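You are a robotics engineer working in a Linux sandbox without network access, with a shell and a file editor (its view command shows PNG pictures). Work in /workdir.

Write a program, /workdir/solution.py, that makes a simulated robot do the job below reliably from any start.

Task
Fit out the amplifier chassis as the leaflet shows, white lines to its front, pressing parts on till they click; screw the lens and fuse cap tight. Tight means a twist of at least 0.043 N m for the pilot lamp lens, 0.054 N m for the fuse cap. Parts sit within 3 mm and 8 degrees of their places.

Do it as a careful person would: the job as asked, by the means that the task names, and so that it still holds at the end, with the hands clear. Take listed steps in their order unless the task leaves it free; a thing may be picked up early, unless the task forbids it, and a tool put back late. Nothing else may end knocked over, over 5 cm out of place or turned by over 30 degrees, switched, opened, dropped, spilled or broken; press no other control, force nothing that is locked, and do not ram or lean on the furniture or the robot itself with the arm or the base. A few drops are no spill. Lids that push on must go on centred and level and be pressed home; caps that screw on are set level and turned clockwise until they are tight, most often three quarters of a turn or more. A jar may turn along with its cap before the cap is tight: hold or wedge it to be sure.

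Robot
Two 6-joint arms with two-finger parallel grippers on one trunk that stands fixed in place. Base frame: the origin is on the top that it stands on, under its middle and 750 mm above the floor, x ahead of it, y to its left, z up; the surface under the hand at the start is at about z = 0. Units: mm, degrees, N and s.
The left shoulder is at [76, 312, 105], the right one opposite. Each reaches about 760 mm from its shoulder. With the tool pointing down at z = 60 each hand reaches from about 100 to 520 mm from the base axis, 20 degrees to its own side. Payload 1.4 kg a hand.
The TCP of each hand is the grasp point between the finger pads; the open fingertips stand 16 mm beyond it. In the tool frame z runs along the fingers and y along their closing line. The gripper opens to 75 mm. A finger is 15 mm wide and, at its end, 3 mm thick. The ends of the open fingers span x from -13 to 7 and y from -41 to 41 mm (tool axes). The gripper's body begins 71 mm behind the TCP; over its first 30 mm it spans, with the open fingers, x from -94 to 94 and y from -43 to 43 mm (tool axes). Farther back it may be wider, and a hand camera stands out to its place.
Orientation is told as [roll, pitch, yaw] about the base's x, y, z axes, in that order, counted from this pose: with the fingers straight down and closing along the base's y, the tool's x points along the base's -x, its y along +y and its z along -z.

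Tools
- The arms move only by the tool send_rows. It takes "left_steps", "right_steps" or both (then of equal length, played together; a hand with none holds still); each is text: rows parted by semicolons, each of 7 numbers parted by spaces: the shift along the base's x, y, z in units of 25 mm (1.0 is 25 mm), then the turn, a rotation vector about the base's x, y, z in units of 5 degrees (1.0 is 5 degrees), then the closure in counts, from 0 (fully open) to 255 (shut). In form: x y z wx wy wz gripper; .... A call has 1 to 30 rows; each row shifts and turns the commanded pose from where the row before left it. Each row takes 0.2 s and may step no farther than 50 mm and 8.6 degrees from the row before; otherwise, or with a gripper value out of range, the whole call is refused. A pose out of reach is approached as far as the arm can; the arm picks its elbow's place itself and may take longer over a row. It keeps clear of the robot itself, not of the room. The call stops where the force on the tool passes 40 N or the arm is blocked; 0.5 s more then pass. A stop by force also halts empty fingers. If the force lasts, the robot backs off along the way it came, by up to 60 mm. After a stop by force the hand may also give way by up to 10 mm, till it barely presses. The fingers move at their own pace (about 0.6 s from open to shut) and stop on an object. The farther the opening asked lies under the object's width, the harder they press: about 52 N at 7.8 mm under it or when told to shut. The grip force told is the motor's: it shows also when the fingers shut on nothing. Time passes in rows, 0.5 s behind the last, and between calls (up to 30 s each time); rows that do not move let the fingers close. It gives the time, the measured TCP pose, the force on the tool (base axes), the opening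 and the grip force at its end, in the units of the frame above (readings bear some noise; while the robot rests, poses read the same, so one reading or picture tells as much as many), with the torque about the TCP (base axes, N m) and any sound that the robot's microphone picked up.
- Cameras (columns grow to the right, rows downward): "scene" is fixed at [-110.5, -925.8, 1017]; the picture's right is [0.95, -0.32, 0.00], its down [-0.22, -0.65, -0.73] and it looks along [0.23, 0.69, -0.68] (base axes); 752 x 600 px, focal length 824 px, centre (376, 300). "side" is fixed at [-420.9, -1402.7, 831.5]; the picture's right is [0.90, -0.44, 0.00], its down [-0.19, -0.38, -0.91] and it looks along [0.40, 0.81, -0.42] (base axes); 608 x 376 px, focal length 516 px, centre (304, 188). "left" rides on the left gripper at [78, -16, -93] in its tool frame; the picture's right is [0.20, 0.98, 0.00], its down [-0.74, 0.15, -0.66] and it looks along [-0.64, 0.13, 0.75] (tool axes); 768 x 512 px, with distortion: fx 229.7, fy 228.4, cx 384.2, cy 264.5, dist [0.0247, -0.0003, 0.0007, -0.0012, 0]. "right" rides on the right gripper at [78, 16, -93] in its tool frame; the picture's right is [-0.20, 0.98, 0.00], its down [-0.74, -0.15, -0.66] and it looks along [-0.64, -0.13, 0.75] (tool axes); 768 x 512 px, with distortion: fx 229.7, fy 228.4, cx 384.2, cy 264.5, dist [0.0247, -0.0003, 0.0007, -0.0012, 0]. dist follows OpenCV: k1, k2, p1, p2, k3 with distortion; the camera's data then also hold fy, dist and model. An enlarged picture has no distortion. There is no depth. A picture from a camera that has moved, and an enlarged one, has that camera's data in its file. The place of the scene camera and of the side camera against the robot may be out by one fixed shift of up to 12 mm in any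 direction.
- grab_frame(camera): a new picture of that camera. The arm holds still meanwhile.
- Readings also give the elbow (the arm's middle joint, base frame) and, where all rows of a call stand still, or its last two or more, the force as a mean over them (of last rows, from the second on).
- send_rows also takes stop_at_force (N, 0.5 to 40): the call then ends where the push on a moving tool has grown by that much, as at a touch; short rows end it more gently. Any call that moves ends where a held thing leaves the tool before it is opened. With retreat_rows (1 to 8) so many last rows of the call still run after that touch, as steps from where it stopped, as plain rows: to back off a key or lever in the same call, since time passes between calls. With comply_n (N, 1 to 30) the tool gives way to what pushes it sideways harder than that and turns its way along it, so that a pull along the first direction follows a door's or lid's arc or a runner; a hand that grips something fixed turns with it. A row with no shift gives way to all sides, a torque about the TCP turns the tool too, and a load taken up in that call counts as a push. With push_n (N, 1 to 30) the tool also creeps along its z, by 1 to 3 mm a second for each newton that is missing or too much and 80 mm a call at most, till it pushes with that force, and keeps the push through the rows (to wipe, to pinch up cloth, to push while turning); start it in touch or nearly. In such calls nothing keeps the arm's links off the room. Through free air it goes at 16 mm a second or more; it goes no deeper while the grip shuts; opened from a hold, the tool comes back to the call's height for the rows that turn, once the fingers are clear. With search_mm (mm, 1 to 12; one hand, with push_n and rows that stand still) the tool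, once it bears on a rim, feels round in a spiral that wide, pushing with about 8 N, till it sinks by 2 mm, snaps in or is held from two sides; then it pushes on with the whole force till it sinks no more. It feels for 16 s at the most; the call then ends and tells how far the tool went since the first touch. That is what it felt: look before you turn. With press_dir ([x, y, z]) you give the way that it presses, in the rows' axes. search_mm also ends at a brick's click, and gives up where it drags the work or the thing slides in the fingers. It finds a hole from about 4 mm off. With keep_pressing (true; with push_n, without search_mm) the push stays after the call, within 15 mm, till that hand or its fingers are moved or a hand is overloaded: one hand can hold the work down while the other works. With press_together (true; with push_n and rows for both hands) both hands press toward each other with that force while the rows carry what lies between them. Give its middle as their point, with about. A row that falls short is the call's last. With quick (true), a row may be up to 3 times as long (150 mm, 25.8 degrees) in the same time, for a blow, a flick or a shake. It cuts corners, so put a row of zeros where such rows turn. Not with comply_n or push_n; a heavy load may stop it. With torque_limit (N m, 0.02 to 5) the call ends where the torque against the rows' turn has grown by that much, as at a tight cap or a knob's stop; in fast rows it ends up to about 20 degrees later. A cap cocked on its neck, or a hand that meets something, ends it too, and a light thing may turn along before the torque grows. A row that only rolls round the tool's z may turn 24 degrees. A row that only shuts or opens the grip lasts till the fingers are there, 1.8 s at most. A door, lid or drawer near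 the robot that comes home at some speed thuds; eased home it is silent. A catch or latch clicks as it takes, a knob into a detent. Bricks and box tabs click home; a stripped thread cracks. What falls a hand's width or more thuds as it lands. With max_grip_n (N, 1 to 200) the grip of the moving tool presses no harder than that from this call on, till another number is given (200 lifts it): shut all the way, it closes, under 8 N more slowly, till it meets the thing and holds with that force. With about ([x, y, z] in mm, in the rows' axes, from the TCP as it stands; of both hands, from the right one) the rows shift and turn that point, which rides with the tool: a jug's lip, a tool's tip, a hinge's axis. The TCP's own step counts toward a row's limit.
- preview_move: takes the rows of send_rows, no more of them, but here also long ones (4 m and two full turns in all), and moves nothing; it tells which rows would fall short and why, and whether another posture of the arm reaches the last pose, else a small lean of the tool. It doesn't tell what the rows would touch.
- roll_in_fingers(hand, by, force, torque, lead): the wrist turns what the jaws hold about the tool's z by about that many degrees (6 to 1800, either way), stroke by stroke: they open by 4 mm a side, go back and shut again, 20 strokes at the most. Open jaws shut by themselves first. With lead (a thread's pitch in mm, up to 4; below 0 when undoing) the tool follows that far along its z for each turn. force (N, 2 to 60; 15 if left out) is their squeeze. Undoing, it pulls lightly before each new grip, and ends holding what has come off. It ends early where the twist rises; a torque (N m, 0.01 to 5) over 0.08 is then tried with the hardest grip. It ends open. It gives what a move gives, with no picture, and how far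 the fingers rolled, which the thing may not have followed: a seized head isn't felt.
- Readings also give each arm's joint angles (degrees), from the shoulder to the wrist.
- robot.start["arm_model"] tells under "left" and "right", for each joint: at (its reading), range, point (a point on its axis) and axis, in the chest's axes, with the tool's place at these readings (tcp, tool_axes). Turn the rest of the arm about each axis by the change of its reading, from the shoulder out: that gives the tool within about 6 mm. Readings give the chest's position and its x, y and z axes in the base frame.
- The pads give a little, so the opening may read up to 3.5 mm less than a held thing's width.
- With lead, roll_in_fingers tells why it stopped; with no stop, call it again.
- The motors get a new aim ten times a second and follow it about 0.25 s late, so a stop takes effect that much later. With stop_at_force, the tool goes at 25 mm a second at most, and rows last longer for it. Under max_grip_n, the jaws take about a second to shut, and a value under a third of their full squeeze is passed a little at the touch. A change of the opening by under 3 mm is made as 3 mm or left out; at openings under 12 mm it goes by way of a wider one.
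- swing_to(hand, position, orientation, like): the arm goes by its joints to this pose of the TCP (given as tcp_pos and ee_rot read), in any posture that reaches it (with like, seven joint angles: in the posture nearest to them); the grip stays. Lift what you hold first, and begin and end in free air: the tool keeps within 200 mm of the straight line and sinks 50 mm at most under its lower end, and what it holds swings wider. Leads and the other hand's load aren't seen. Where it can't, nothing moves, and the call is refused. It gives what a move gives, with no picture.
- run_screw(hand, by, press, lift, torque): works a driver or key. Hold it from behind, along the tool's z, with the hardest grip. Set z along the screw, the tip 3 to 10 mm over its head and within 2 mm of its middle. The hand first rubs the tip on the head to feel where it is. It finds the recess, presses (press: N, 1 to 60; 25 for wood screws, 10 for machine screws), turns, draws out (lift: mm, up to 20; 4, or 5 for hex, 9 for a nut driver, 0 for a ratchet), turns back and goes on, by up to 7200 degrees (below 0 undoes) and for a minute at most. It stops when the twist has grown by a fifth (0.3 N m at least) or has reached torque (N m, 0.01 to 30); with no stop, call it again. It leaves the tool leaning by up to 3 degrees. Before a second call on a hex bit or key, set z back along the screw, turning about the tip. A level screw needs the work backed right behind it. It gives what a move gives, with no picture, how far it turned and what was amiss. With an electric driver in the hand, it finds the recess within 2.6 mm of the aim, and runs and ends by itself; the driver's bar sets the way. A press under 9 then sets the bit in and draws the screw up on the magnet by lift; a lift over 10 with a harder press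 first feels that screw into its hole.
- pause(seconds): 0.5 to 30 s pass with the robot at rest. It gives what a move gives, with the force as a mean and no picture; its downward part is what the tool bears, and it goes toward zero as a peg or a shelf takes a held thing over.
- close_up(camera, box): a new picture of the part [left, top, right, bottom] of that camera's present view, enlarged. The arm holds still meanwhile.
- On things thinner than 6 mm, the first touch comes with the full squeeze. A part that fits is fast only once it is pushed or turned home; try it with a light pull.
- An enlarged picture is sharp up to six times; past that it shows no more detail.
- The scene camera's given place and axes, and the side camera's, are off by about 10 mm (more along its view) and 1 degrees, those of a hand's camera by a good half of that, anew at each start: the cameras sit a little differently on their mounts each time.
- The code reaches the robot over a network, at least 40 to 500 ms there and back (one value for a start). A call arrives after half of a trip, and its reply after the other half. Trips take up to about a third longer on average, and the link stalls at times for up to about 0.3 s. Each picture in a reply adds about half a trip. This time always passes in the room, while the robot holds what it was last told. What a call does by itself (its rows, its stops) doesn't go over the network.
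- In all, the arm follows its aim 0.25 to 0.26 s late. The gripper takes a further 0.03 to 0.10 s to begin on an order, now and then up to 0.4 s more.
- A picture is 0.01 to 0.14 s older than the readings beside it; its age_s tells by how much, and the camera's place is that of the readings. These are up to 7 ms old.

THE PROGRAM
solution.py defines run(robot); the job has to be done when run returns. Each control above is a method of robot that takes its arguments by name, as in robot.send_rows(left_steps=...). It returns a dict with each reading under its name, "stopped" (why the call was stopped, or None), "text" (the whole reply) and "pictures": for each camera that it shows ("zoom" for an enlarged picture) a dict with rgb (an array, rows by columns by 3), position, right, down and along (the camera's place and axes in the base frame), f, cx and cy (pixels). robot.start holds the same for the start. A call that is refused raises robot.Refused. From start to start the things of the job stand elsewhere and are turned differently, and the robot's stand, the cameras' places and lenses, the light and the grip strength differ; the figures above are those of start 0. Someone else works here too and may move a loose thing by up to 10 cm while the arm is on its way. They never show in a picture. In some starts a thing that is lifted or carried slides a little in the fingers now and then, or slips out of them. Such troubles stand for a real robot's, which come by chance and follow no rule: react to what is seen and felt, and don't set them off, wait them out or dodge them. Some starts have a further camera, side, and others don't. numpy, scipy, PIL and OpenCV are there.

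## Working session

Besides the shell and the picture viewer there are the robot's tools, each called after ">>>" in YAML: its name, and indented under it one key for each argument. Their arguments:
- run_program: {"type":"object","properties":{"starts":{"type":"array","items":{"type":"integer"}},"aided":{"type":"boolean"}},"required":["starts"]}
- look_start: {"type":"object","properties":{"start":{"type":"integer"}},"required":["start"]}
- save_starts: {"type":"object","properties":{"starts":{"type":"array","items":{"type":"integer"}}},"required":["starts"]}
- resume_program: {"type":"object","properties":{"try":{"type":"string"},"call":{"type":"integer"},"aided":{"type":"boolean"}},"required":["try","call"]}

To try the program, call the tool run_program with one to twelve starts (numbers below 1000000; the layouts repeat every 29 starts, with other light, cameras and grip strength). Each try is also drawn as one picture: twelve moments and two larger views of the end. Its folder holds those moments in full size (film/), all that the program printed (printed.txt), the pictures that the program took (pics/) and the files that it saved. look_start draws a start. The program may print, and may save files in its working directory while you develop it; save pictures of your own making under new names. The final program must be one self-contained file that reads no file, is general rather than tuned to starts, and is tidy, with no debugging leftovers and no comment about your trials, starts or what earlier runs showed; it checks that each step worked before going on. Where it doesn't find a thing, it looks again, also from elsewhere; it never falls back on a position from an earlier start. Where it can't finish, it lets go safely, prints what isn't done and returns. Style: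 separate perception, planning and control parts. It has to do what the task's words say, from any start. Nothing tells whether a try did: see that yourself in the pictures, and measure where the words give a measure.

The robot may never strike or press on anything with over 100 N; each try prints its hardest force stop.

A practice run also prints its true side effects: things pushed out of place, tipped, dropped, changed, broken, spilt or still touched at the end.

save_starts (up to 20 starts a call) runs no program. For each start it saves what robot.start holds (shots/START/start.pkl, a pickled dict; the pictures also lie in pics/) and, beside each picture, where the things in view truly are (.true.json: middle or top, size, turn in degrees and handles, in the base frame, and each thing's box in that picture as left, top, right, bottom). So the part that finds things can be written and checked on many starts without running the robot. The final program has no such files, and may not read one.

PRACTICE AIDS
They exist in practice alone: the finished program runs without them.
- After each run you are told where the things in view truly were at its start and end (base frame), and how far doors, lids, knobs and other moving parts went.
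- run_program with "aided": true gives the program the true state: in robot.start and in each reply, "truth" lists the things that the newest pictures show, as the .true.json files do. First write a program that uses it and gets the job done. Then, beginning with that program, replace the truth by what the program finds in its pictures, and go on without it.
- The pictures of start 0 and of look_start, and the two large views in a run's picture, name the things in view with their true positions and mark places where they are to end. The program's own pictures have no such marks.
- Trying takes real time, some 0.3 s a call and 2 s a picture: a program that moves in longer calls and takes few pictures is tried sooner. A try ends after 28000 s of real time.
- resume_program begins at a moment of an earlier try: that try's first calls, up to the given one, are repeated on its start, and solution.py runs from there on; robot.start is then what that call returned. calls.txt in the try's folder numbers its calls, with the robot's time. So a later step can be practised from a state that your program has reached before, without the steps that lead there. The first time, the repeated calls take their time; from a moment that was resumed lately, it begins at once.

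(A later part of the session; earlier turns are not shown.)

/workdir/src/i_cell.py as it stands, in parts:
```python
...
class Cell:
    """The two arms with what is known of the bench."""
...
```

View /workdir/v/pl.png

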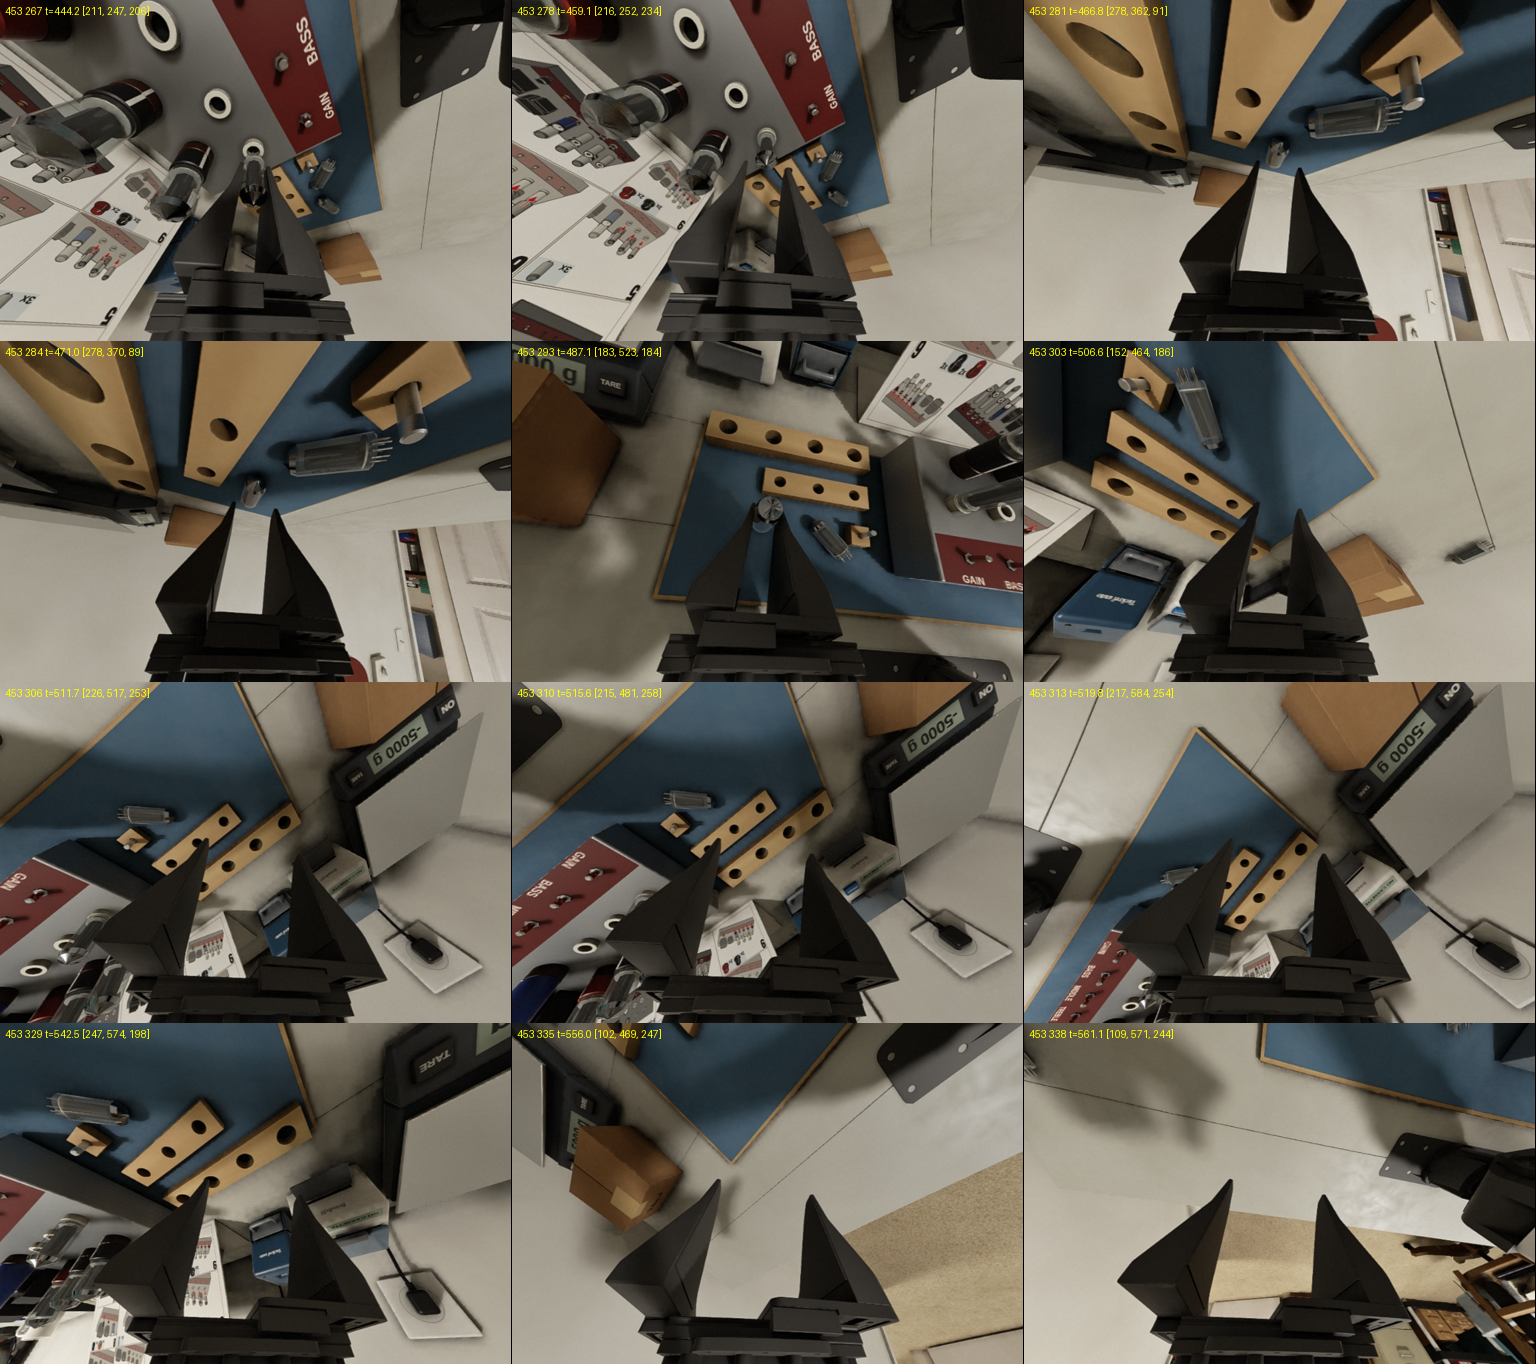

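```bash
cd /workdir; python3 dev/pl.py 039 458 150 900; grep pause runs/039_start458/calls.txt
```

```text
72 72
111L@156(216,499,252) 116L@165(145,438,161) 125L@177(102,558,143) 135L@191(157,548,183) 138L@195(169,562,180) 147L@209(239,426,74) 157L@226(86,552,207) 166L@237(227,304,226) 176L@247(226,298,249) 180L@282(261,664,90) 187L@295(288,655,109) 191L@328(275,629,94) 200L@341(272,649,98) 204L@378(324,539,150) 211L@390(327,545,175) 215L@426(415,552,156) 219L@432(416,598,242) 222L@436(233,556,155) 226L@470(414,546,146) 235L@484(412,544,159) 237L@485(412,544,159) 241L@490(418,597,243) 245L@495(233,557,155) 249L@528(378,554,143) 258L@542(376,550,159) 260L@543(376,550,159) 264L@548(420,596,242) 267L@553(232,557,155) 271L@586(264,675,86) 280L@601(273,666,96) 284L@637(327,514,160) 292L@652(322,496,174) 297L@668(414,601,248) 301L@674(234,557,151) 306L@687(415,602,244) 309L@692(233,557,149) 314L@705(419,600,246) 318L@710(234,558,150) 323L@723(418,602,243) 326L@728(233,555,150) 331L@741(417,602,246) 334L@747(232,557,150) 340L@761(418,603,246) 343L@764(340,686,225) 346L@770(245,686,201) 349L@774(231,558,149)
92 151.8 s pause
```

```bash
cd /workdir; cat src/i_cell.py
```

```text
# ======================================================================================
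# Control: both arms on the bench. Moves them clear of everything and looks for the parts.
# ======================================================================================

TIP_WINDOW = (256, 165, 512, 336)

# For each arm: where it looks to learn its errors (target, lean of the view, heading of the hand),
# where it then looks for parts, the area that this covers and the parts that are laid out there.
SIGHTS = {"left": [((0, 120, 59), (0, 0), None), ((-20, 280, 20), (0, 0), 70), ((0, 60, 59), (0, 0.3), -100),
                   ((-30, 180, 59), (0.2, 0), -80)],
          "right": [((-20, -170, 59), (0, 0), None), ((-30, -150, 59), (0, -0.2), 130), ((-30, -190, 40), (0, 0), -20)]}
UNDER_TRAY = ((160, 435), (-1.3, -0.25))
LOOKS = {"left": [((-40, 290), (0, 0)), ((-40, 410), (0, 0)), ((0, 510), (0, -0.2)), ((60, 430), (0, 0)),
                  ((130, 460), (-0.2, -0.1)), ((130, 300), (-0.2, 0)), ((50, 290), (0, 0)), ((0, 360), (-0.5, 0)), UNDER_TRAY],
         "right": [((-105, -130), (-0.15, 0)), ((-80, -220), (0, 0)), ((-60, -310), (0, 0)), ((-60, -430), (0, 0)),
                   ((50, -450), (0, 0)), ((50, -370), (0, 0)), ((50, -270), (0, 0))]}
AREAS = {"left": [(-125, 190, 205, 550)], "right": [(-135, 125, -520, -205), (-135, -90, -205, -60)]}
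LAID_OUT = {"left": [POWER, RECTIFIER, CAPACITOR, PREAMP], "right": [SHIELD, LENS, CAP, BLACK_KNOB, RED_KNOB]}
LEANS = ((0, 0), (-0.6, 0), (0, 0.5), (0, -0.5))


class Cell:
    """The two arms with what is known of the bench."""

    def __init__(self, robot):
        self.arms = [Arm(robot, "left"), Arm(robot, "right")]
        self.edges, self.ground = bench_edges(), Ground()
        self.parts, self.mirages, self.leaflet = [], [], None
        self.unseen = {"left": [block(AREAS["left"][0], 88.0)], "right": [block(AREAS["right"][0], 65.0)]}
        self.last_seen = {kind: vec(*np.reshape(AREAS[side][0], (2, 2)).mean(1), 0) for side in AREAS for kind in LAID_OUT[side]}
        self.last_seen[FUSE], self.fuse = FUSE_STAND, Part(FUSE, pose(p=FUSE_STAND * (1, 1, 0) + MAT_TOP * EZ))

    def other(self, arm):
        return self.arms[1 - self.arms.index(arm)]

    def things(self, arm, without=None):
        """What stands on the bench round an arm."""
        solids = floors() + fixtures() + furniture() + [leaflet_solid(self.leaflet)] + arm.stand_solids()
        return solids + [solid for part in self.parts if part is not without for solid in part.solids()]

    def clearance(self, arm, gap=0.0):
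        room = Room(self.things(arm, arm.part) + self.unseen[arm.name] + self.other(arm).solids())
        return Clearance(arm.model, room, max(gap, arm.gap), arm.load)

    def get_clear(self, arm):
        """Draws the hand straight away from whatever is close to it."""
        arm.aim = arm.read
        arm.glide(way_clear(self.clearance(arm), arm.q), stride=6.0)

    def travel(self, arm, goal, gap=None):
        """Takes an arm to a posture by a clear path, with its fingers going to a gap on the way."""
        clearance = self.clearance(arm, gap or 0.0)
        for margin in (16.0, 10.0, 6.0):
            if clearance.of_arm(arm.q) < 2 or margin < 16:
                self.get_clear(arm)
            path = plan_path(clearance, arm.q, goal, margin)
            if path:
                arm.closure = arm.closure if gap is None else closure_for(gap)
                return arm.follow(path)
        raise Setback(f"the {arm.name} arm finds no clear path")

    def rest(self, arm):
        if np.abs(arm.q - arm.rest_posture).max() > 6:
            self.travel(arm, arm.rest_posture)

    def aim(self, arm, target, distance, lean=(0, 0), heading_wanted=None):
        """Brings the camera over a target, leaning toward the arm's foot as far as it has to; False if it cannot."""
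        clearance, blocked = self.clearance(arm, OPEN), 0
        home = unit((arm.foot - target) * (1, 1, 0))
        for farther in (1.0, 1.12, 1.3):
            for inward in (0.0, 0.15, 0.3, -0.15, 0.5, 0.75, -0.3, 1.0, 1.4):
                eye = target + farther * distance * unit(vec(*lean, 1) + inward * home)
                posture = viewpoint(clearance, arm.q, eye, target, heading_wanted=heading_wanted)
                if posture is not None and blocked < 2:
                    try:
                        self.travel(arm, posture, OPEN)
                        return True
                    except Setback:
                        blocked += 1
        return False

    def overview(self, arm):
        """A whole picture, placed by the bench's edges where it shows enough of them."""
        view = arm.picture()
        view.placed = locate_camera(arm.model, view.shot, view, self.edges, Room(self.things(arm)))
        return view

    def enlarged(self, arm, whole, target, zoom):
        half = vec(whole.width, whole.height) / (2 * zoom)
        middle = np.clip(whole.project(target), half, (whole.width, whole.height) - half)
        return arm.picture([*(middle - half), *(middle + half)])

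    def scan_of(self, arm, whole, view, target, without=None):
        """Makes an enlarged picture ready, placed like the whole one that was taken with it."""
        view.T = whole.T @ inv(whole.shot.lens) @ view.shot.lens
        view.tool = view.T @ inv(arm.model.lens(view.shot))
        balls = hand_balls(round(view.gap), arm.kinematics.sign_of_side)
        view.hand = np.column_stack([apply(view.tool, balls[:, :3]), balls[:, 3]])
        return Scan(view, Room(self.things(arm, without)), norm(view.eye - target))

    def look_at(self, arm, part):
        """A close picture of a part from where the arm is."""
        whole = self.overview(arm)
        if part is arm.part:
            part.T = arm.tool @ arm.held
        return self.scan_of(arm, whole, self.enlarged(arm, whole, part.middle, 2.5), part.middle, part)

    def look_again(self, arm, part):
        """Brings a resting part's pose up to date from where the arm is; False if it is not there."""
        return find_again(part, self.look_at(arm, part), self.ground, [other for other in self.parts if other is not part])

    def look_in_hand(self, arm):
        """Brings the held part's pose up to date; gives whether it has slid."""
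        scan = self.look_at(arm, arm.part)
        arm.part.T = scan.view.tool @ arm.held
        slid = find_in_hand(arm.part, scan.view.tool, scan)
        arm.held = inv(scan.view.tool) @ arm.part.T
        return slid

    def look_for_line(self, arm, part):
        """Looks at a standing part from one side after another till its white line shows; gives whether it has."""
        for turn in (0, 90, 180, 270, 45, 135, 225, 315):
            side = level(heading(part.T[:3, 0]) + turn)
            if not part.line_seen and self.aim(arm, part.middle, 190, 0.7 * side[:2]):
                self.look_again(arm, part)
        return part.line_seen

    def unfold(self):
        """Draws both hands in and up from where they start, before anything is known of the bench."""
        for arm in self.arms:
            arm.follow([arm.q, vec(arm.q[0], *arm.rest_posture[1:5], arm.q[5])])

    def find_bench(self, arm):
        side = arm.kinematics.sign_of_side
        for swing, shoulder, roll in ((-8, -20, 0), (-28, -15, -25), (-50, -3, -50), (10, -18, 10), (-35, -12, 20), (-58, 3, -30)):
            if side > 0 or swing < -40:
                arm.follow([arm.q, vec(side * swing, shoulder, 82 - shoulder, 83, 0, side * roll)])
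                if self.overview(arm).placed:
                    return
        raise Setback("the chassis was not found")

    def survey(self, arm):
        """Lets an arm learn its errors, and finds the parts at its end of the bench."""
        self.find_bench(arm)
        tips, wholes, pictures, calibrated = [], [], [], False
        sights = [(vec(*target), 215, lean, facing) for target, lean, facing in SIGHTS[arm.name]]
        looks = [(vec(*target, 15), 238, lean, None) for target, lean in LOOKS[arm.name]]
        for number, (target, *how) in enumerate(sights + looks):
            if not self.aim(arm, target, *how):
                continue
            whole = self.overview(arm)
            wholes += [whole] * whole.placed
            if self.leaflet is None and len(wholes) >= 3:
                self.leaflet = locate_leaflet(wholes)
            if number >= len(sights):
                pictures.append((whole, self.enlarged(arm, whole, target, 2.0), target))
            if not calibrated:
                tips = tips[-5:] + [arm.picture(TIP_WINDOW)]
                calibrated = len(tips) == 6 and locate_fingertips(arm.model, tips, arm.gap)
        if not calibrated:
            raise Setback(f"the {arm.name} camera does not show its fingertips")
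        for whole, _, _ in pictures:
            place_again(arm.model, whole, self.edges, Room(self.things(arm)))
        scans = [self.scan_of(arm, *picture) for picture in pictures]
        self.parts += find_parts({kind: kind.count for kind in LAID_OUT[arm.name]}, AREAS[arm.name], scans, self.ground)
        self.notice_fuse(scans)
        self.unseen[arm.name] = []
        self.rest(arm)

    def notice_fuse(self, scans):
        """The fuse is too thin to be told at once from other things, but its stand is where it is to be expected."""
        if self.missing()[FUSE] and is_in_stand(self.fuse) and find_in_place(self.fuse, scans):
            self.parts.append(self.fuse)

    def complete_survey(self, arm):
        """Looks from other sides for the parts that are still missing at an arm's end of the bench."""
        for kind in LAID_OUT[arm.name]:
            while self.missing()[kind] and self.search(kind, self.last_seen[kind], 190, LEANS[1:2]):
                pass
        if self.missing()[FUSE] and arm.name == "left":
            self.search(FUSE, FUSE_STAND, 0, LEANS[1:])

    def missing(self):
        return {kind: kind.count - sum(part.kind is kind for part in self.parts) for kind in KINDS}

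    def search(self, kind, near, within=np.inf, leans=((0, 0),)):
        """Looks for a missing part in ever wider circles round a place; gives whether it was found."""
        missing = self.missing()[kind]
        for usual in leans:
            looks = [(spot, usual) for spot in [near[:2], *itertools.product((-170, -60, 40, 140), range(-550, 551, 110))]] + [UNDER_TRAY]
            for spot, lean in sorted(looks, key=lambda look: norm(near[:2] - look[0])):
                if norm(near[:2] - spot) <= within:
                    self.scour(vec(*spot, 0), lean)
                if self.missing()[kind] < missing:
                    return True
        return False

    def find_missing(self, kind):
        """Searches the whole bench for a part. Mirages get a new chance only if it is nowhere else."""
        if self.mirages and self.search(kind, self.last_seen[kind]):
            return True
        self.mirages = []
        return self.search(kind, self.last_seen[kind], leans=LEANS)

    def forget_mirages(self):
        """Sets aside what has more than once not been there; the sooner if it has never shown clearly."""
        for part in [part for part in self.parts if part.doubts >= (3 if part.likeness < CERTAIN else 4)]:
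            self.parts.remove(part)
            self.mirages.append(part)

    def scour(self, spot, lean):
        """Looks round a spot for all the parts that are missing."""
        arm = min(self.arms, key=lambda arm: norm(arm.foot - spot))
        target = spot + (self.ground.under(spot) + 10) * EZ
        self.rest(self.other(arm))
        if not self.aim(arm, target, 235, lean):
            return
        whole = self.overview(arm)
        scan = self.scan_of(arm, whole, self.enlarged(arm, whole, target, 2.0), target)
        for balls in [part.balls() for part in self.parts + self.mirages] + [fixture_balls()]:
            scan.cover(balls)
        self.notice_fuse([scan])
        x0, x1, y0, y1 = square(spot, 100)
        found = find_parts(self.missing(), [(x0, min(x1, 205), y0, y1)], [scan], self.ground, self.parts)
        self.parts += found
        for part in found:
            if part.likeness < CERTAIN and not self.confirms(arm, part):
                self.parts.remove(part)

    def confirms(self, arm, part):
        """Whether a part that has been seen from where the camera is shows from another side too."""
        seen_from, looks = unit(apply(arm.tool, CAMERA_AT) - part.middle), 0
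        for lean in LEANS + (UNDER_TRAY[1],):
            if looks < 2 and angle_between(vec(*lean, 1), seen_from) > 14 and self.aim(arm, part.middle, 185, lean):
                if self.look_again(arm, part):
                    return True
                looks += 1
        return looks == 0

    def look_round_for(self, part):
        """Forgets a part that is not where it was thought to be, and looks for it near there."""
        self.parts.remove(part)
        self.last_seen[part.kind], known = part.middle, list(self.parts)
        self.search(part.kind, part.middle, 170)
        for found in [other for other in self.parts if other.kind is part.kind and other not in known][:1]:
            found.history, found.failures, found.nudges = part.history, part.failures, part.nudges
            found.vouched = norm(found.middle - part.middle) < 4
            found.doubts = part.doubts + (not found.vouched)
```

```bash
cd /workdir; python3 dev/pl.py 039 458 m 180 187 191 200 204 211 215 226 235 249 258 271
```

```text
(no output)
```

View /workdir/v/pl.png

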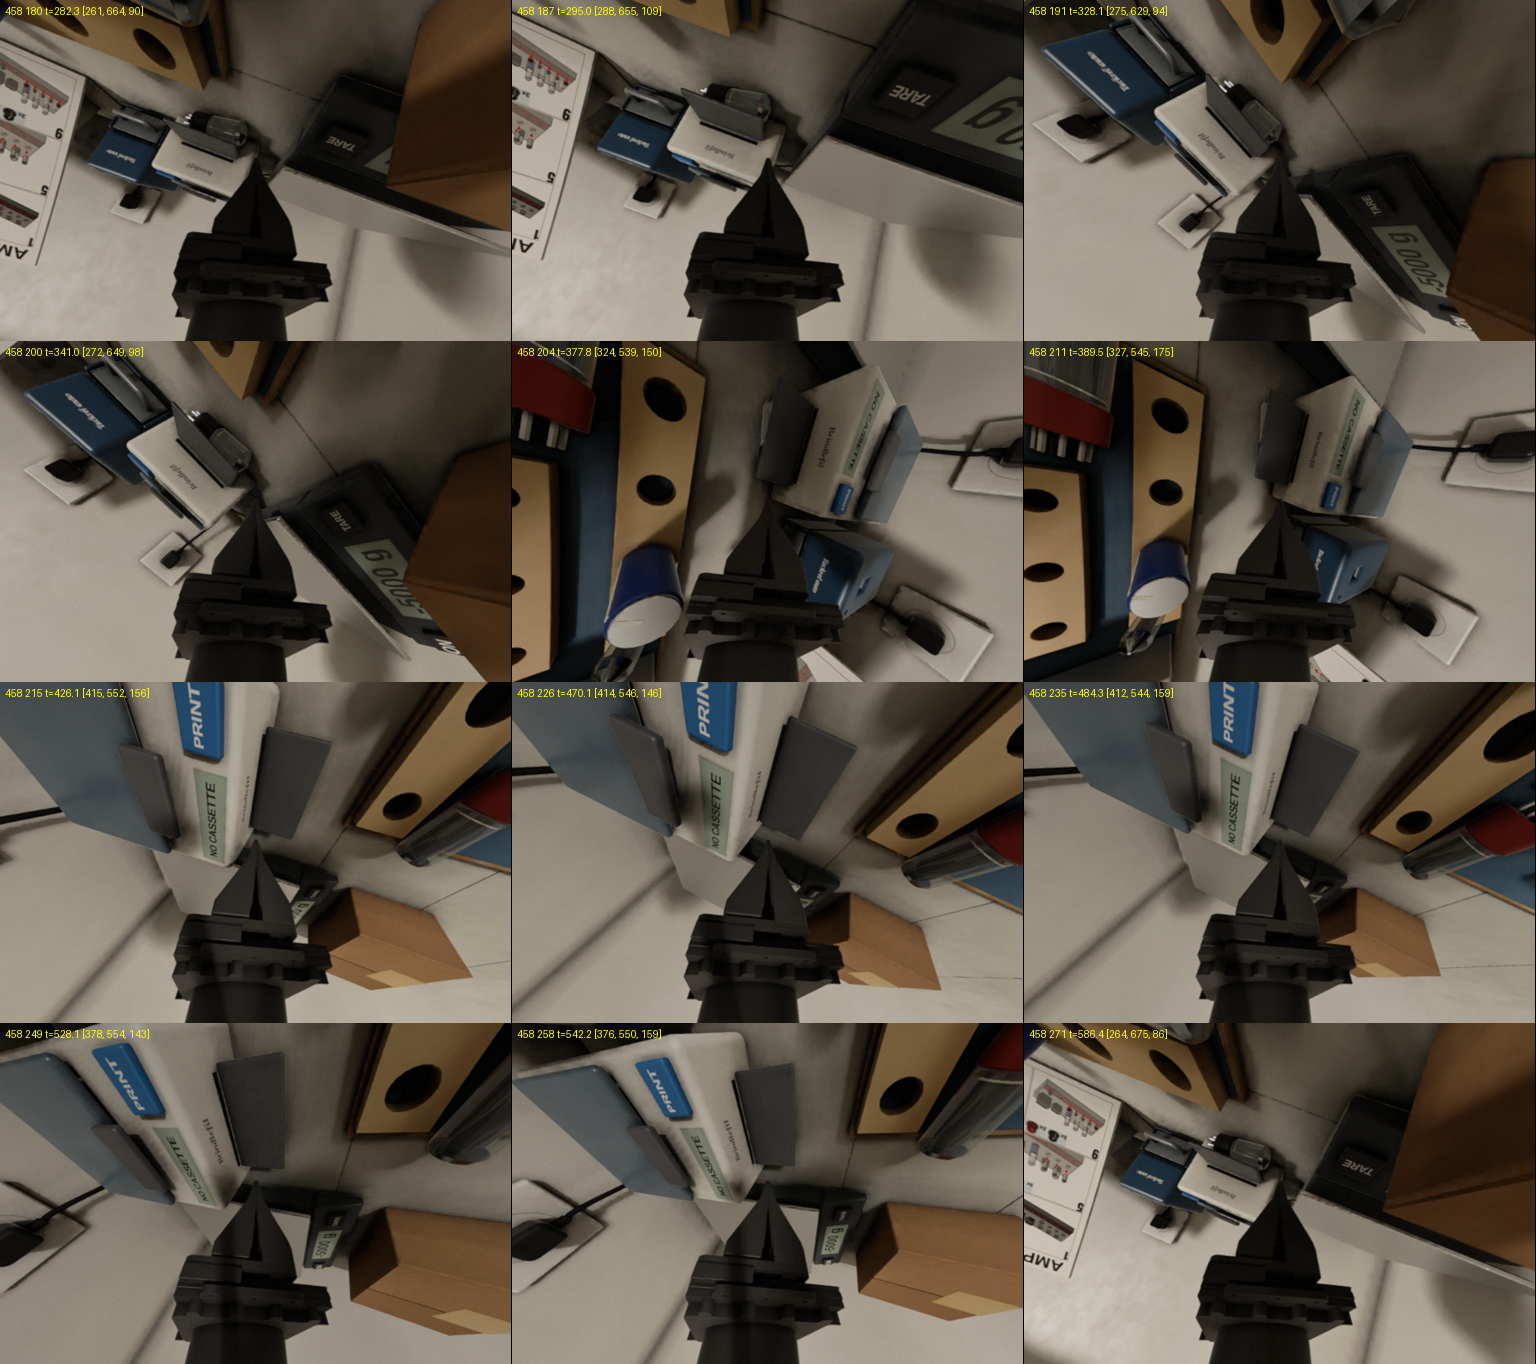

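```bash
cd /workdir; cat src/j_job.py
```

```text
# ======================================================================================
# Control: taking, putting down and fitting the parts
# ======================================================================================

HOVER = 7.0
TIGHT = 0.1  # N m; well over what the lens and the cap need
SCREW_GRIP, END_GRIP, FULL_GRIP = {LENS: 18, CAP: 32}, 20, 200  # N
# How a part is rubbed over a rim, try after try: the strokes' heading, half their length, half their spread, the force.
RUBS = ((0, 7.5, 2.8, 1.5), (90, 7.5, 3.6, 1.5), (45, 9, 4.2, 0.7), (135, 9, 4.2, 2.5), (0, 9, 5.5, 1.0))


def is_askew(part):
    """Whether a part's white line has been seen to point too far from the front."""
    return part.line_seen and abs(wrap(heading(part.T[:3, 0]) - 180)) > 7.5


def zigzag(angle, stroke, spread):
    return [stroke * (abs((i + 2) % 8 - 4) / 2 - 1) * level(angle) + spread * (i / 13 - 1) * level(angle + 90) for i in range(27)]


class Job:
    def __init__(self, robot):
        self.cell, self.seats = Cell(robot), seats_in_order()
        self.whim, self.stumped = 0.0, 0

    # -- choosing

    def planner(self, part, seat, spare=12.0):
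        cell = self.cell
        rooms = {arm: Room(cell.things(arm, part) + cell.other(arm).solids(cell.other(arm).rest_posture)) for arm in cell.arms}
        return Planner(rooms, cell.ground, part, seat, self.whim, spare)

    def loose(self, kind):
        return [part for part in self.cell.parts if part.kind is kind and not part.fitted]

    def choose(self, seat):
        """The next move toward filling a seat."""
        self.cell.forget_mirages()
        if not self.loose(seat.kind) and not self.cell.find_missing(seat.kind):
            raise GiveUp(f"no {seat.kind.name} is to be seen")

        def planners(spare=12.0):
            return [self.planner(part, seat, spare) for part in self.loose(seat.kind)]

        def reaching(spare):
            return [planner.reach_in(endwise) for endwise in (False, True) for planner in planners(spare)]

        move = (next_move(planners()) or next_move(planners(), [Planner.nudged_free]) or next_move(reaching(12.0))
                or next_move(reaching(7.0)) or next_move(planners(), [Planner.nudged_anyhow]))
        if move is None:
            self.stumped += 1
            for part in self.loose(seat.kind):
                self.cell.look_round_for(part)
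            raise (Setback if self.stumped < 6 else GiveUp)(f"no way is found to take a {seat.kind.name}")
        return move

    def allows(self, move, tool):
        """Whether the hand that makes a move can be at a pose."""
        arm, cell = move.arm, self.cell
        clearance, q = Clearance(arm.model, Room(cell.things(arm, move.part)), move.opening), arm.model.joints(tool)
        return arm.kinematics.margin(q) > 2.5 and clearance.of_arm(q) > -1.5

    # -- taking

    def grip(self, move, harder=1.0):
        arm, kind = move.arm, move.part.kind
        endwise = move.gap == kind.length
        arm.grip(move.part, harder * (END_GRIP if endwise else SCREW_GRIP.get(kind, FULL_GRIP)))
        if not (0.85 if endwise else 0.55) * move.gap < arm.gap < max(move.gap, 2 * kind.radius) + 3:
            move.part.doubts += 2 * (arm.gap < 2)
            arm.release(move.opening)
            raise Setback(f"the fingers did not close on the {kind.name}")

    def approach(self, move):
        """Brings the hand before the part and has a close look; gives the tool's pose on the part,
        or None if the move has to be planned anew."""
        arm, part, cell = move.arm, move.part, self.cell
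        back = pose(p=-way_back(part.kind, move.grip) * EZ)
        before = Part(part.kind, part.T)
        cell.rest(cell.other(arm))
        cell.travel(arm, arm.posture(part.T @ move.grip @ back), move.opening)
        vouched, part.vouched = part.vouched, False
        if not cell.look_again(arm, part) and not vouched:
            cell.look_round_for(part)
            return None
        if move.seated and part.kind.line and not part.line_seen:
            part.line_hidden = not cell.look_for_line(arm, part)
            return None
        tool = shifted(turned(before.T, rotvec(align(before.axis, part.axis)), before.middle), part.middle - before.middle) @ move.grip
        if (norm(part.middle - before.middle) > 8 or angle_between(part.axis, before.axis) > 12
                or not self.allows(move, tool) or not self.allows(move, move.tool_at_end(inv(tool) @ part.T))):
            return None
        arm.aim = arm.read
        arm.glide(tool @ back)
        return tool

    def nudge(self, move, tool):
        """Moves a lying part with the closed fingertips."""
        arm, part, before = move.arm, move.part, move.part.T
        part.nudges.append((part.middle, unit(move.place[:3, 3] - before[:3, 3])))
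        first, *others = [shifted(tool, shift) for shift in move.stroke]
        if arm.close_in(first):
            arm.glide(*others, stride=2.0)
        part.T = move.place
        self.cell.get_clear(arm)
        if not self.cell.look_again(arm, part):
            part.T = before
            if not self.cell.look_again(arm, part):
                self.cell.look_round_for(part)
        if part.blocked_ways:
            part.failures.append((arm.name, tool))

    def take(self, move, tool):
        """Grips and lifts the part."""
        arm, part = move.arm, move.part
        try:
            if not arm.close_in(tool):
                raise Setback(f"the fingers met something on their way to the {part.kind.name}")
            self.grip(move)
        except Setback:
            part.failures.append((arm.name, tool))
            raise
        part.line_seen, part.line_hidden = part.line_seen and part.tilt < 30, False
        part.history.append(part.T)
        part.likeness, part.doubts = 1.0, 0
        arm.glide(*way_out(self.cell.clearance(arm), arm.tool, part), stride=6.0)

    # -- putting down

    def bring(self, move, height):
        """Carries the part to this height over its place and looks at it; gives the tool's pose for the place."""
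        arm = move.arm
        self.cell.travel(arm, arm.posture(shifted(move.tool_at_end(arm.held), height * EZ)))
        self.cell.look_in_hand(arm)
        tool = move.tool_at_end(arm.held)
        if not self.allows(move, tool):
            raise Setback(f"the {move.part.kind.name} has slid in the fingers")
        arm.aim = arm.read
        return tool

    def let_go(self, move, gently=False):
        arm = move.arm
        back = way_back(move.part.kind, inv(arm.held))
        arm.release(move.opening, gently)
        away = arm.aimed @ pose(p=-back * EZ)
        if arm.reaches(away):
            arm.glide(away)
        else:
            self.cell.get_clear(arm)

    def touch_down(self, arm, tool, deepest):
        """Aims at a pose and then ever deeper till the held part bears on something, and leaves it resting there."""
        arm.glide(tool, stride=4.0)
        for depth in range(4, deepest + 1, 4):
            before = arm.tool[2, 3]
            arm.glide(shifted(tool, -depth * EZ), stride=4.0)
            if arm.tool[2, 3] > before - 2:
                break
        arm.glide(shifted(tool, (arm.tool[2, 3] - tool[2, 3] - 0.3) * EZ))

    def park(self, move):
        self.touch_down(move.arm, self.bring(move, 14.0), 20)
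        self.let_go(move, gently=True)

    def put_down(self, arm, seat):
        """Puts a held part down wherever its present hold allows."""
        self.cell.get_clear(arm)
        self.cell.look_in_hand(arm)
        planner = self.planner(arm.part, seat).take_only_by([(arm, inv(arm.held), 0.0)])
        move = next_move([planner], (Planner.upright, Planner.laid_down))
        if move is None:
            raise Setback(f"no place is found for the {arm.part.kind.name}")
        self.park(move)

    # -- fitting

    def is_caught(self, arm, tool_at):
        """Whether something round the held part keeps it from going to and fro, and it has not climbed out of that."""
        height = arm.part.T[2, 3]
        middle, way, ends = tool_at(height + 1.2), level(heading(arm.tool[:3, 0])), []
        for side in (7, -7):
            arm.glide(shifted(middle, side * way), stride=5.0)
            ends.append(arm.part.T[:3, 3] @ way)
        arm.glide(middle, shifted(middle, -5 * EZ), stride=5.0)
        return ends[0] - ends[1] < 6.5 and arm.part.T[2, 3] < height + 2

    def slip_past(self, arm, tool_at, seat, rim, wary):
        """Lowers the held part onto a rim and rubs it to and fro there till it sinks; gives whether it has.

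        If wary, its height alone is not trusted to tell that it has sunk at once."""
        part = arm.part
        arm.glide(tool_at(rim - 7), stride=3.5)
        touch, facing = part.T[2, 3], heading(arm.tool[:3, 0])
        sunk = (touch < rim - 4.8 and not wary) or (touch < rim - 1.8 and self.is_caught(arm, tool_at))
        for angle, stroke, spread, force in RUBS:
            if not sunk:
                arm.rub([shifted(tool_at(touch), shift) for shift in zigzag(facing + angle, stroke, spread) + [0 * EX]], force)
                sunk = part.T[2, 3] < touch - 2.7 or (part.T[2, 3] < rim - 1.8 and self.is_caught(arm, tool_at))
        return (sunk or self.is_caught(arm, tool_at)) and norm((part.T[:3, 3] - seat.place)[:2]) < part.kind.radius + 2

    def press_home(self, arm, tool_at, seat):
        """Presses ever harder till the part clicks; gives whether it has."""
        for force in (12, 20, 28, 35, 41, 47):
            if arm.clicked or not arm.press(arm.posture(tool_at(arm.part.T[2, 3])), force):
                break
        arm.glide(tool_at(max(arm.part.T[2, 3], seat.home)))
        return arm.clicked

    def sweep(self, move, tool, seat):
        """How far the open hand can turn about a seat's axis from a pose, backward and forward."""
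        arm = move.arm
        hand = Clearance(arm.model, Room(self.cell.things(arm, move.part)), move.opening - 4)

        def free(angle):
            T = turned(tool, angle * EZ, seat.place)
            return arm.kinematics.margin(arm.model.joints(T)) > 5 and hand.of_hand(T) > min(hand.of_hand(tool) - 0.5, 2.0)

        first, last = (next((angle for angle in range(0, 240 * way, 4 * way) if not free(angle + 4 * way)), 240 * way) for way in (1, -1))
        if first - last < 36:
            raise Setback(f"there is no room to turn the {move.part.kind.name}")
        return first, last

    def screw(self, move, tool_at, seat):
        """Turns the part clockwise, stroke by stroke, till it is tight; gives whether it is."""
        arm, part = move.arm, move.part
        start = arm.part.T[2, 3]
        first, last = self.sweep(move, tool_at(seat.home + 1), seat)
        angle, done = 0.0, 0.0

        def height(done):
            return max(start - seat.lead * done / 360, seat.home)

        def at(angle, done, over=0.0):
            return turned(tool_at(height(done) + over), angle * EZ, seat.place)

        while done < 2400:
            stops = 0
            while angle > last + 8 and stops < 2:
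                push = -4.0 if done < 300 else -2.0
                stopped = arm.twist([at(a, done + angle - a, push) for a in np.arange(angle - 6, last - 1, -6)], TIGHT)
                turn = (angle - heading((arm.tool @ inv(tool_at(0)))[:3, 0]) + 30) % 360 - 30
                angle, done = angle - turn, done + turn
                if not stopped:
                    break
                stops = stops + 1 if turn < 20 else 1
            arm.glide(at(angle, done))
            if stops == 2:
                return done > 300
            arm.release(move.opening - 4)
            arm.glide(*[at(a, done, 3.0) for a in np.linspace(angle, first, math.ceil((first - angle) / 8.2) + 1)], at(first, done))
            arm.settle(at(first, done), 1.0, 2)
            part.T, angle = seat.pose(height(done)), first
            self.grip(move, 1 if done < 1400 else 1.5)
        return False

    def lower(self, arm, tool_at, seat):
        self.touch_down(arm, tool_at(seat.home), 4)
        return arm.part.T[2, 3] < seat.home + 4

    def make_fast(self, move, tool_at, seat):
        if seat.lead:
            return self.screw(move, tool_at, seat)
        return (self.press_home if seat.pressed else self.lower)(move.arm, tool_at, seat)

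    def is_stuck(self, arm, tool_at):
        """Pulls lightly at the held part; gives whether it stays where it is."""
        height = arm.part.T[2, 3]
        for pull, give in ((8, 3.0), (13, 4.5)):
            arm.glide(tool_at(height + pull), stride=3.0)
            if arm.part.T[2, 3] > height + give:
                return False
        arm.glide(tool_at(height))
        return True

    def grip_anew(self, move, tool_at):
        """Lets a part that is wedged on its seat right itself, and grips it again."""
        arm, part = move.arm, move.part
        arm.release(arm.gap + 6)
        arm.settle(tool_at(part.T[2, 3]))
        self.grip(move)

    def fit(self, move, seat):
        """Brings the held part to its seat and makes it fast there."""
        arm, part = move.arm, move.part
        if seat.lead:
            back = self.sweep(move, move.tool_at_end(arm.held), seat)[0]
            move.place = turned(move.place, (back - 4) * EZ, seat.place)
        for wary in (seat.lead > 0, True):
            tool = self.bring(move, seat.clear + HOVER - seat.home)
            if part.kind.line and not part.line_seen:
                raise Setback(f"the {part.kind.name}'s white line is not to be seen")

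            def tool_at(height):
                return shifted(tool, (height - seat.home) * EZ)

            arm.glide(tool_at(seat.clear + 3))
            arm.settle(tool_at(seat.clear + 3))
            arm.clicked = False
            fast = all(self.slip_past(arm, tool_at, seat, rim, wary) for rim in seat.rims) and self.make_fast(move, tool_at, seat)
            if not fast and part.T[2, 3] < seat.rims[0] - 1.5 and self.is_stuck(arm, tool_at):
                self.grip_anew(move, tool_at)
                fast = self.make_fast(move, tool_at, seat) or (part.T[2, 3] < seat.home + 2.5 and self.is_stuck(arm, tool_at))
            if fast:
                self.let_go(move)
                part.T, part.fitted = pose(rot(EZ * heading(part.T[:3, 0])), seat.pose(seat.home)[:3, 3]), True
                self.check(arm, part)
                if not (is_askew(part) and self.take_back(move, tool)):
                    return
            self.draw_off(arm, tool_at, seat)
        part.line_seen = False
        raise Setback(f"the {part.kind.name} does not go onto the {seat.name}")

    def take_back(self, move, tool):
        """Grips a part again that has just been let go on its seat; gives whether it has."""
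        arm, part = move.arm, move.part
        try:
            self.cell.travel(arm, arm.posture(tool @ pose(p=-way_back(part.kind, move.grip) * EZ)), move.opening)
            if arm.close_in(tool):
                self.grip(move)
        except Setback as setback:
            print(f"{part.kind.name}: {setback}")
        part.fitted = arm.part is None
        return not part.fitted

    def draw_off(self, arm, tool_at, seat):
        """Lifts the held part off a seat that it does not sit rightly on, pulling ever harder if it has to."""
        for pull in range(0, 49, 12):
            went = arm.pull(tool_at(seat.clear + HOVER + pull))
            if arm.part.T[2, 3] > seat.clear - 2:
                return
            if not went:
                break
        arm.glide(tool_at(arm.part.T[2, 3]))
        arm.release(arm.gap + 12)
        raise GiveUp(f"the {seat.kind.name} is stuck on the {seat.name}, but does not sit rightly")

    def check(self, arm, part):
        """Sees that a part has stayed on its seat, and how it is turned; it counts as loose again if it is found elsewhere."""
        cell, there, part.line_seen = self.cell, False, False
        for lean in (None, *LEANS[1:]):
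            if lean is None or cell.aim(arm, part.middle, 190, lean):
                there |= find_in_place(part, [cell.look_at(arm, part)])
                if there and (not part.kind.line or part.line_seen and not is_askew(part)):
                    return
        if not there:
            known, part.line_seen = list(cell.parts), False
            cell.look_round_for(part)
            if not any(other.kind is part.kind and norm(other.middle - part.middle) > 12 for other in cell.parts if other not in known):
                cell.parts = known

    # -- the whole job

    def recover(self, seat):
        """Gets both hands empty and into free air after a setback."""
        for arm in self.cell.arms:
            part = arm.part
            if part and arm.gap < 0.5 * arm.held_gap:
                arm.part = None
                self.cell.look_round_for(part)
            elif part:
                self.put_down(arm, seat)
            else:
                self.cell.get_clear(arm)

    def fill(self, seat):
        self.whim, self.stumped, troubled = 0.0, 0, False
        for _ in range(32):
            try:
                if troubled:
                    self.recover(seat)
                troubled = False
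                move = self.choose(seat)
                tool = self.approach(move)
                if tool is None:
                    self.whim += 0.2
                elif move.stroke is not None:
                    self.nudge(move, tool)
                else:
                    self.take(move, tool)
                    self.fit(move, seat) if move.seated else self.park(move)
                if move.part.fitted and is_askew(move.part):
                    raise GiveUp(f"the white line of the {seat.kind.name} on the {seat.name} is not to the front")
                if move.part.fitted and move.part in self.cell.parts:
                    return
            except Setback as setback:
                print(f"{seat.kind.name}: {setback}")
                self.whim, troubled = self.whim + 0.7, True
        raise GiveUp(f"the {seat.kind.name} could not be fitted")

    def run(self):
        self.cell.unfold()
        for arm in self.cell.arms:
            self.cell.survey(arm)
        for arm in self.cell.arms:
            self.cell.complete_survey(arm)
        while self.seats:
            self.fill(self.seats[0])
            self.seats.pop(0)

    def drop_off(self, arm):
        """Lowers the held part straight down onto whatever is there, and lets go."""
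        self.touch_down(arm, arm.tool, 200)
        arm.release(arm.gap + 12)
        arm.glide(shifted(arm.aimed, 30 * EZ))

    def finish(self):
        """Lets go safely of what is still held, and takes the hands away."""
        for arm in self.cell.arms:
            steps = [lambda: arm.part and self.put_down(arm, self.seats[0]), lambda: arm.part and self.drop_off(arm),
                     lambda: self.cell.rest(arm)]
            for step in steps:
                try:
                    step()
                except Setback as setback:
                    print(f"While clearing away: {setback}.")


def run(robot):
    cv2.setNumThreads(1)
    job = Job(robot)
    try:
        job.run()
    except Exception as reason:  # whatever has stopped the job, the hands have to let go safely
        print(f"Stopped: {reason}.")
    job.finish()
    print("Not done: " + "; ".join(f"{seat.kind.name} on the {seat.name}" for seat in job.seats) if job.seats else "All parts are fitted.")
```

```bash
cd /workdir; sed -n 1,436p src/g_moves.py | grep -n "def \|^class " ; sed -n '/def nudged(/,/^def next_move/p' src/g_moves.py
```

```text
17:def grips_at(spin, lean, height, deep, aside):
26:def end_grips_at(spin, lean, height, deep, aside):
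34:def on_fingertips(lean, facing, place):
45:class Holds:
51:    def __init__(self, kind, grips):
69:def usual_grips(kind):
78:def way_back(kind, grip):
85:class Move:
90:    def __init__(self, cost, arm=None, part=None, grip=None, gap=0.0, opening=0.0, place=None, stroke=None):
94:    def tool_at_end(self, held):
103:def cheapest(moves):
107:class Planner:
112:    def __init__(self, rooms, ground, part, seat, whim, spare=12.0):
120:    def room_for_hand(self, arm, tools, width):
133:    def _strain_of(arm, tools, margin, clear):
138:    def _strain(self, arm, tools, width, among):
145:    def _table(self, arm, T, chosen, rise=25.0):
157:    def _fits(self, arm, chosen):
172:    def _misgivings(self, arm, tools):
181:    def _takes(self, arm):
188:    def take_only_by(self, offers):
197:    def reach_in(self, endwise):
220:    def _move(self, arm, chosen, table, T, future):
230:    def _best_takes(self, arm, count):
237:    def to_seat(self):
245:    def _onward(self, spot):
256:    def _spots(self, arm, size, count, along=0 * EX):
278:    def upright(self):
291:    def _raisings(self, arm):
301:    def laid_down(self):
320:    def _room_to_grip(self, T):
326:    def _way_to_room(self, way):
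340:    def _strokes(self, way, far):
358:    def _try_strokes(self, arm, tools, reaches, way, bear):
360:        def ahead(far):
376:    def _nudge(self, arm, way, start, bear, wanted, follows):
400:    def _frees(self, move):
405:    def _nudges(self, limit):
420:    def nudged_free(self):
424:    def nudged_anyhow(self):
430:def next_move(planners, steps=(Planner.to_seat, Planner.upright, Planner.laid_down)):
```

```bash
cd /workdir; sed -n '/^def furniture/,/^def leaflet_solid/p' src/a2_bench.py; python3 dev/pl.py 035 400 130 420
```

```text
def furniture():
    return [block((188, 330, 374, 491), 90.0), block((141, 190, 395, 475), 39.5, 35.5),  # label printer, its tray
            block((205, 330, 268, 348), 120.0),  # stapler
            block((56, 122, 529, 720), 28.0), block((118, 330, 529, 720), 52.0), block((66, 106, 540, 720), 33.0),  # scale
            block((-74, 40, 544, 700), 80.0),  # carton
            block((100, 215, -402, -227), 42.0), block((215, 330, -402, -227), 70.0),  # calculator
            block((126.5, 330, -700, -455.5), 42.5),  # desk tray
            block((330, 500, -900, 900), 900.0)]  # wall


class Room:
    """A set of solids that tells distances and lines of sight."""

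    def __init__(self, solids):
        self.solids = list(solids)
        self.into = np.array([inv(s.T) for s in self.solids])
        self.R = self.into[:, :3, :3].transpose(2, 1, 0).reshape(3, -1)
        self.p = self.into[:, :3, 3].T
        self.half = np.array([s.half for s in self.solids]).T
        self.round = np.array([s.round for s in self.solids])

    def _local(self, points):
        return (points @ self.R).reshape(len(points), *self.p.shape) + self.p

    @staticmethod
    def _distance(local, half, round):
        """Signed distances of points, given in their solids' own axes along the second dimension."""
        c = np.abs(local)
        x = np.where(round, np.hypot(c[:, 0], c[:, 1]), c[:, 0]) - half[0]
        y = np.where(round, x, c[:, 1] - half[1])
        z = c[:, 2] - half[2]
        outside = np.maximum(x, 0) ** 2 + np.maximum(y, 0) ** 2 * ~round + np.maximum(z, 0) ** 2
        return np.sqrt(outside) + np.minimum(np.maximum(np.maximum(x, y), z), 0)

    def distances(self, points):
        """The signed distance of each point (rows) from each solid (columns)."""
        return self._distance(self._local(points), self.half, self.round)

    def least_distance(self, poses, groups, enough):
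        """For each pose of a body made of groups of balls, its distance from the room, if less than enough."""
        middles = groups[..., :3].mean(1)
        sizes = (np.linalg.norm(groups[..., :3] - middles[:, None], axis=-1) + groups[..., 3]).max(1)
        least = np.full(len(poses), float(enough))
        for first in range(0, len(poses), 200):
            T = poses[first:first + 200]
            rough = self.distances((middles @ T[:, :3, :3].transpose(0, 2, 1) + T[:, None, :3, 3]).reshape(-1, 3))
            n, group, solid = np.nonzero(rough.reshape(len(T), len(groups), -1) < sizes[:, None] + enough)
            into = self.into[solid] @ T[n]
            local = into[:, :3, :3] @ groups[group, :, :3].transpose(0, 2, 1) + into[:, :3, 3:]
            fine = self._distance(local, self.half[:, solid, None], self.round[solid, None]) - groups[group, :, 3]
            np.minimum.at(least, first + n, fine.min(1))
        return least

    def _entries(self, starts, ways, shrink):
        """Where along each way (rows) it enters each solid (columns), taken as a box; infinite if it does not."""
        a = self._local(starts).astype(np.float32)
        d = (ways @ self.R).reshape(len(ways), 3, -1).astype(np.float32) + 1e-9
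        half = np.maximum(self.half - shrink, 0.1).astype(np.float32)
        half[:2] *= np.where(self.round, 0.9, 1.0)
        t0, t1 = (-half - a) / d, (half - a) / d
        enter, leave = np.minimum(t0, t1).max(1), np.maximum(t0, t1).min(1)
        return np.where((enter < leave) & (leave > 0), enter, np.inf)

    def hides(self, eye, points):
        """Whether a solid stands between the eye and each point."""
        return self._entries(points, eye - points, 1.0).min(1) < 1

    def cast(self, start, ways):
        """Which solid each ray from a point meets first, and how far along its way."""
        entries = np.concatenate([self._entries(start[None], ways[i:i + 2000], 0.0) for i in range(0, len(ways), 2000)])
        return entries.argmin(1), entries.min(1)
134 134
110L@132(94,560,139) 120L@147(157,543,184) 130L@159(240,422,72) 140L@172(109,462,203) 149L@183(226,280,227) 163L@197(225,278,250) 167L@228(339,521,159) 176L@241(338,518,184) 181L@256(377,551,155) 184L@259(417,600,239) 187L@264(230,555,153) 191L@272(387,547,157) 202L@291(136,556,152) 211L@305(263,399,99) 220L@317(113,537,194) 230L@332(137,449,202) 233L@336(265,500,201) 236L@338(235,506,204) 247L@355(247,170,227) 259L@372(249,170,249) 262L@378(251,486,169) 271L@390(278,492,148) 281L@402(162,542,185) 290L@416(241,422,77)
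```

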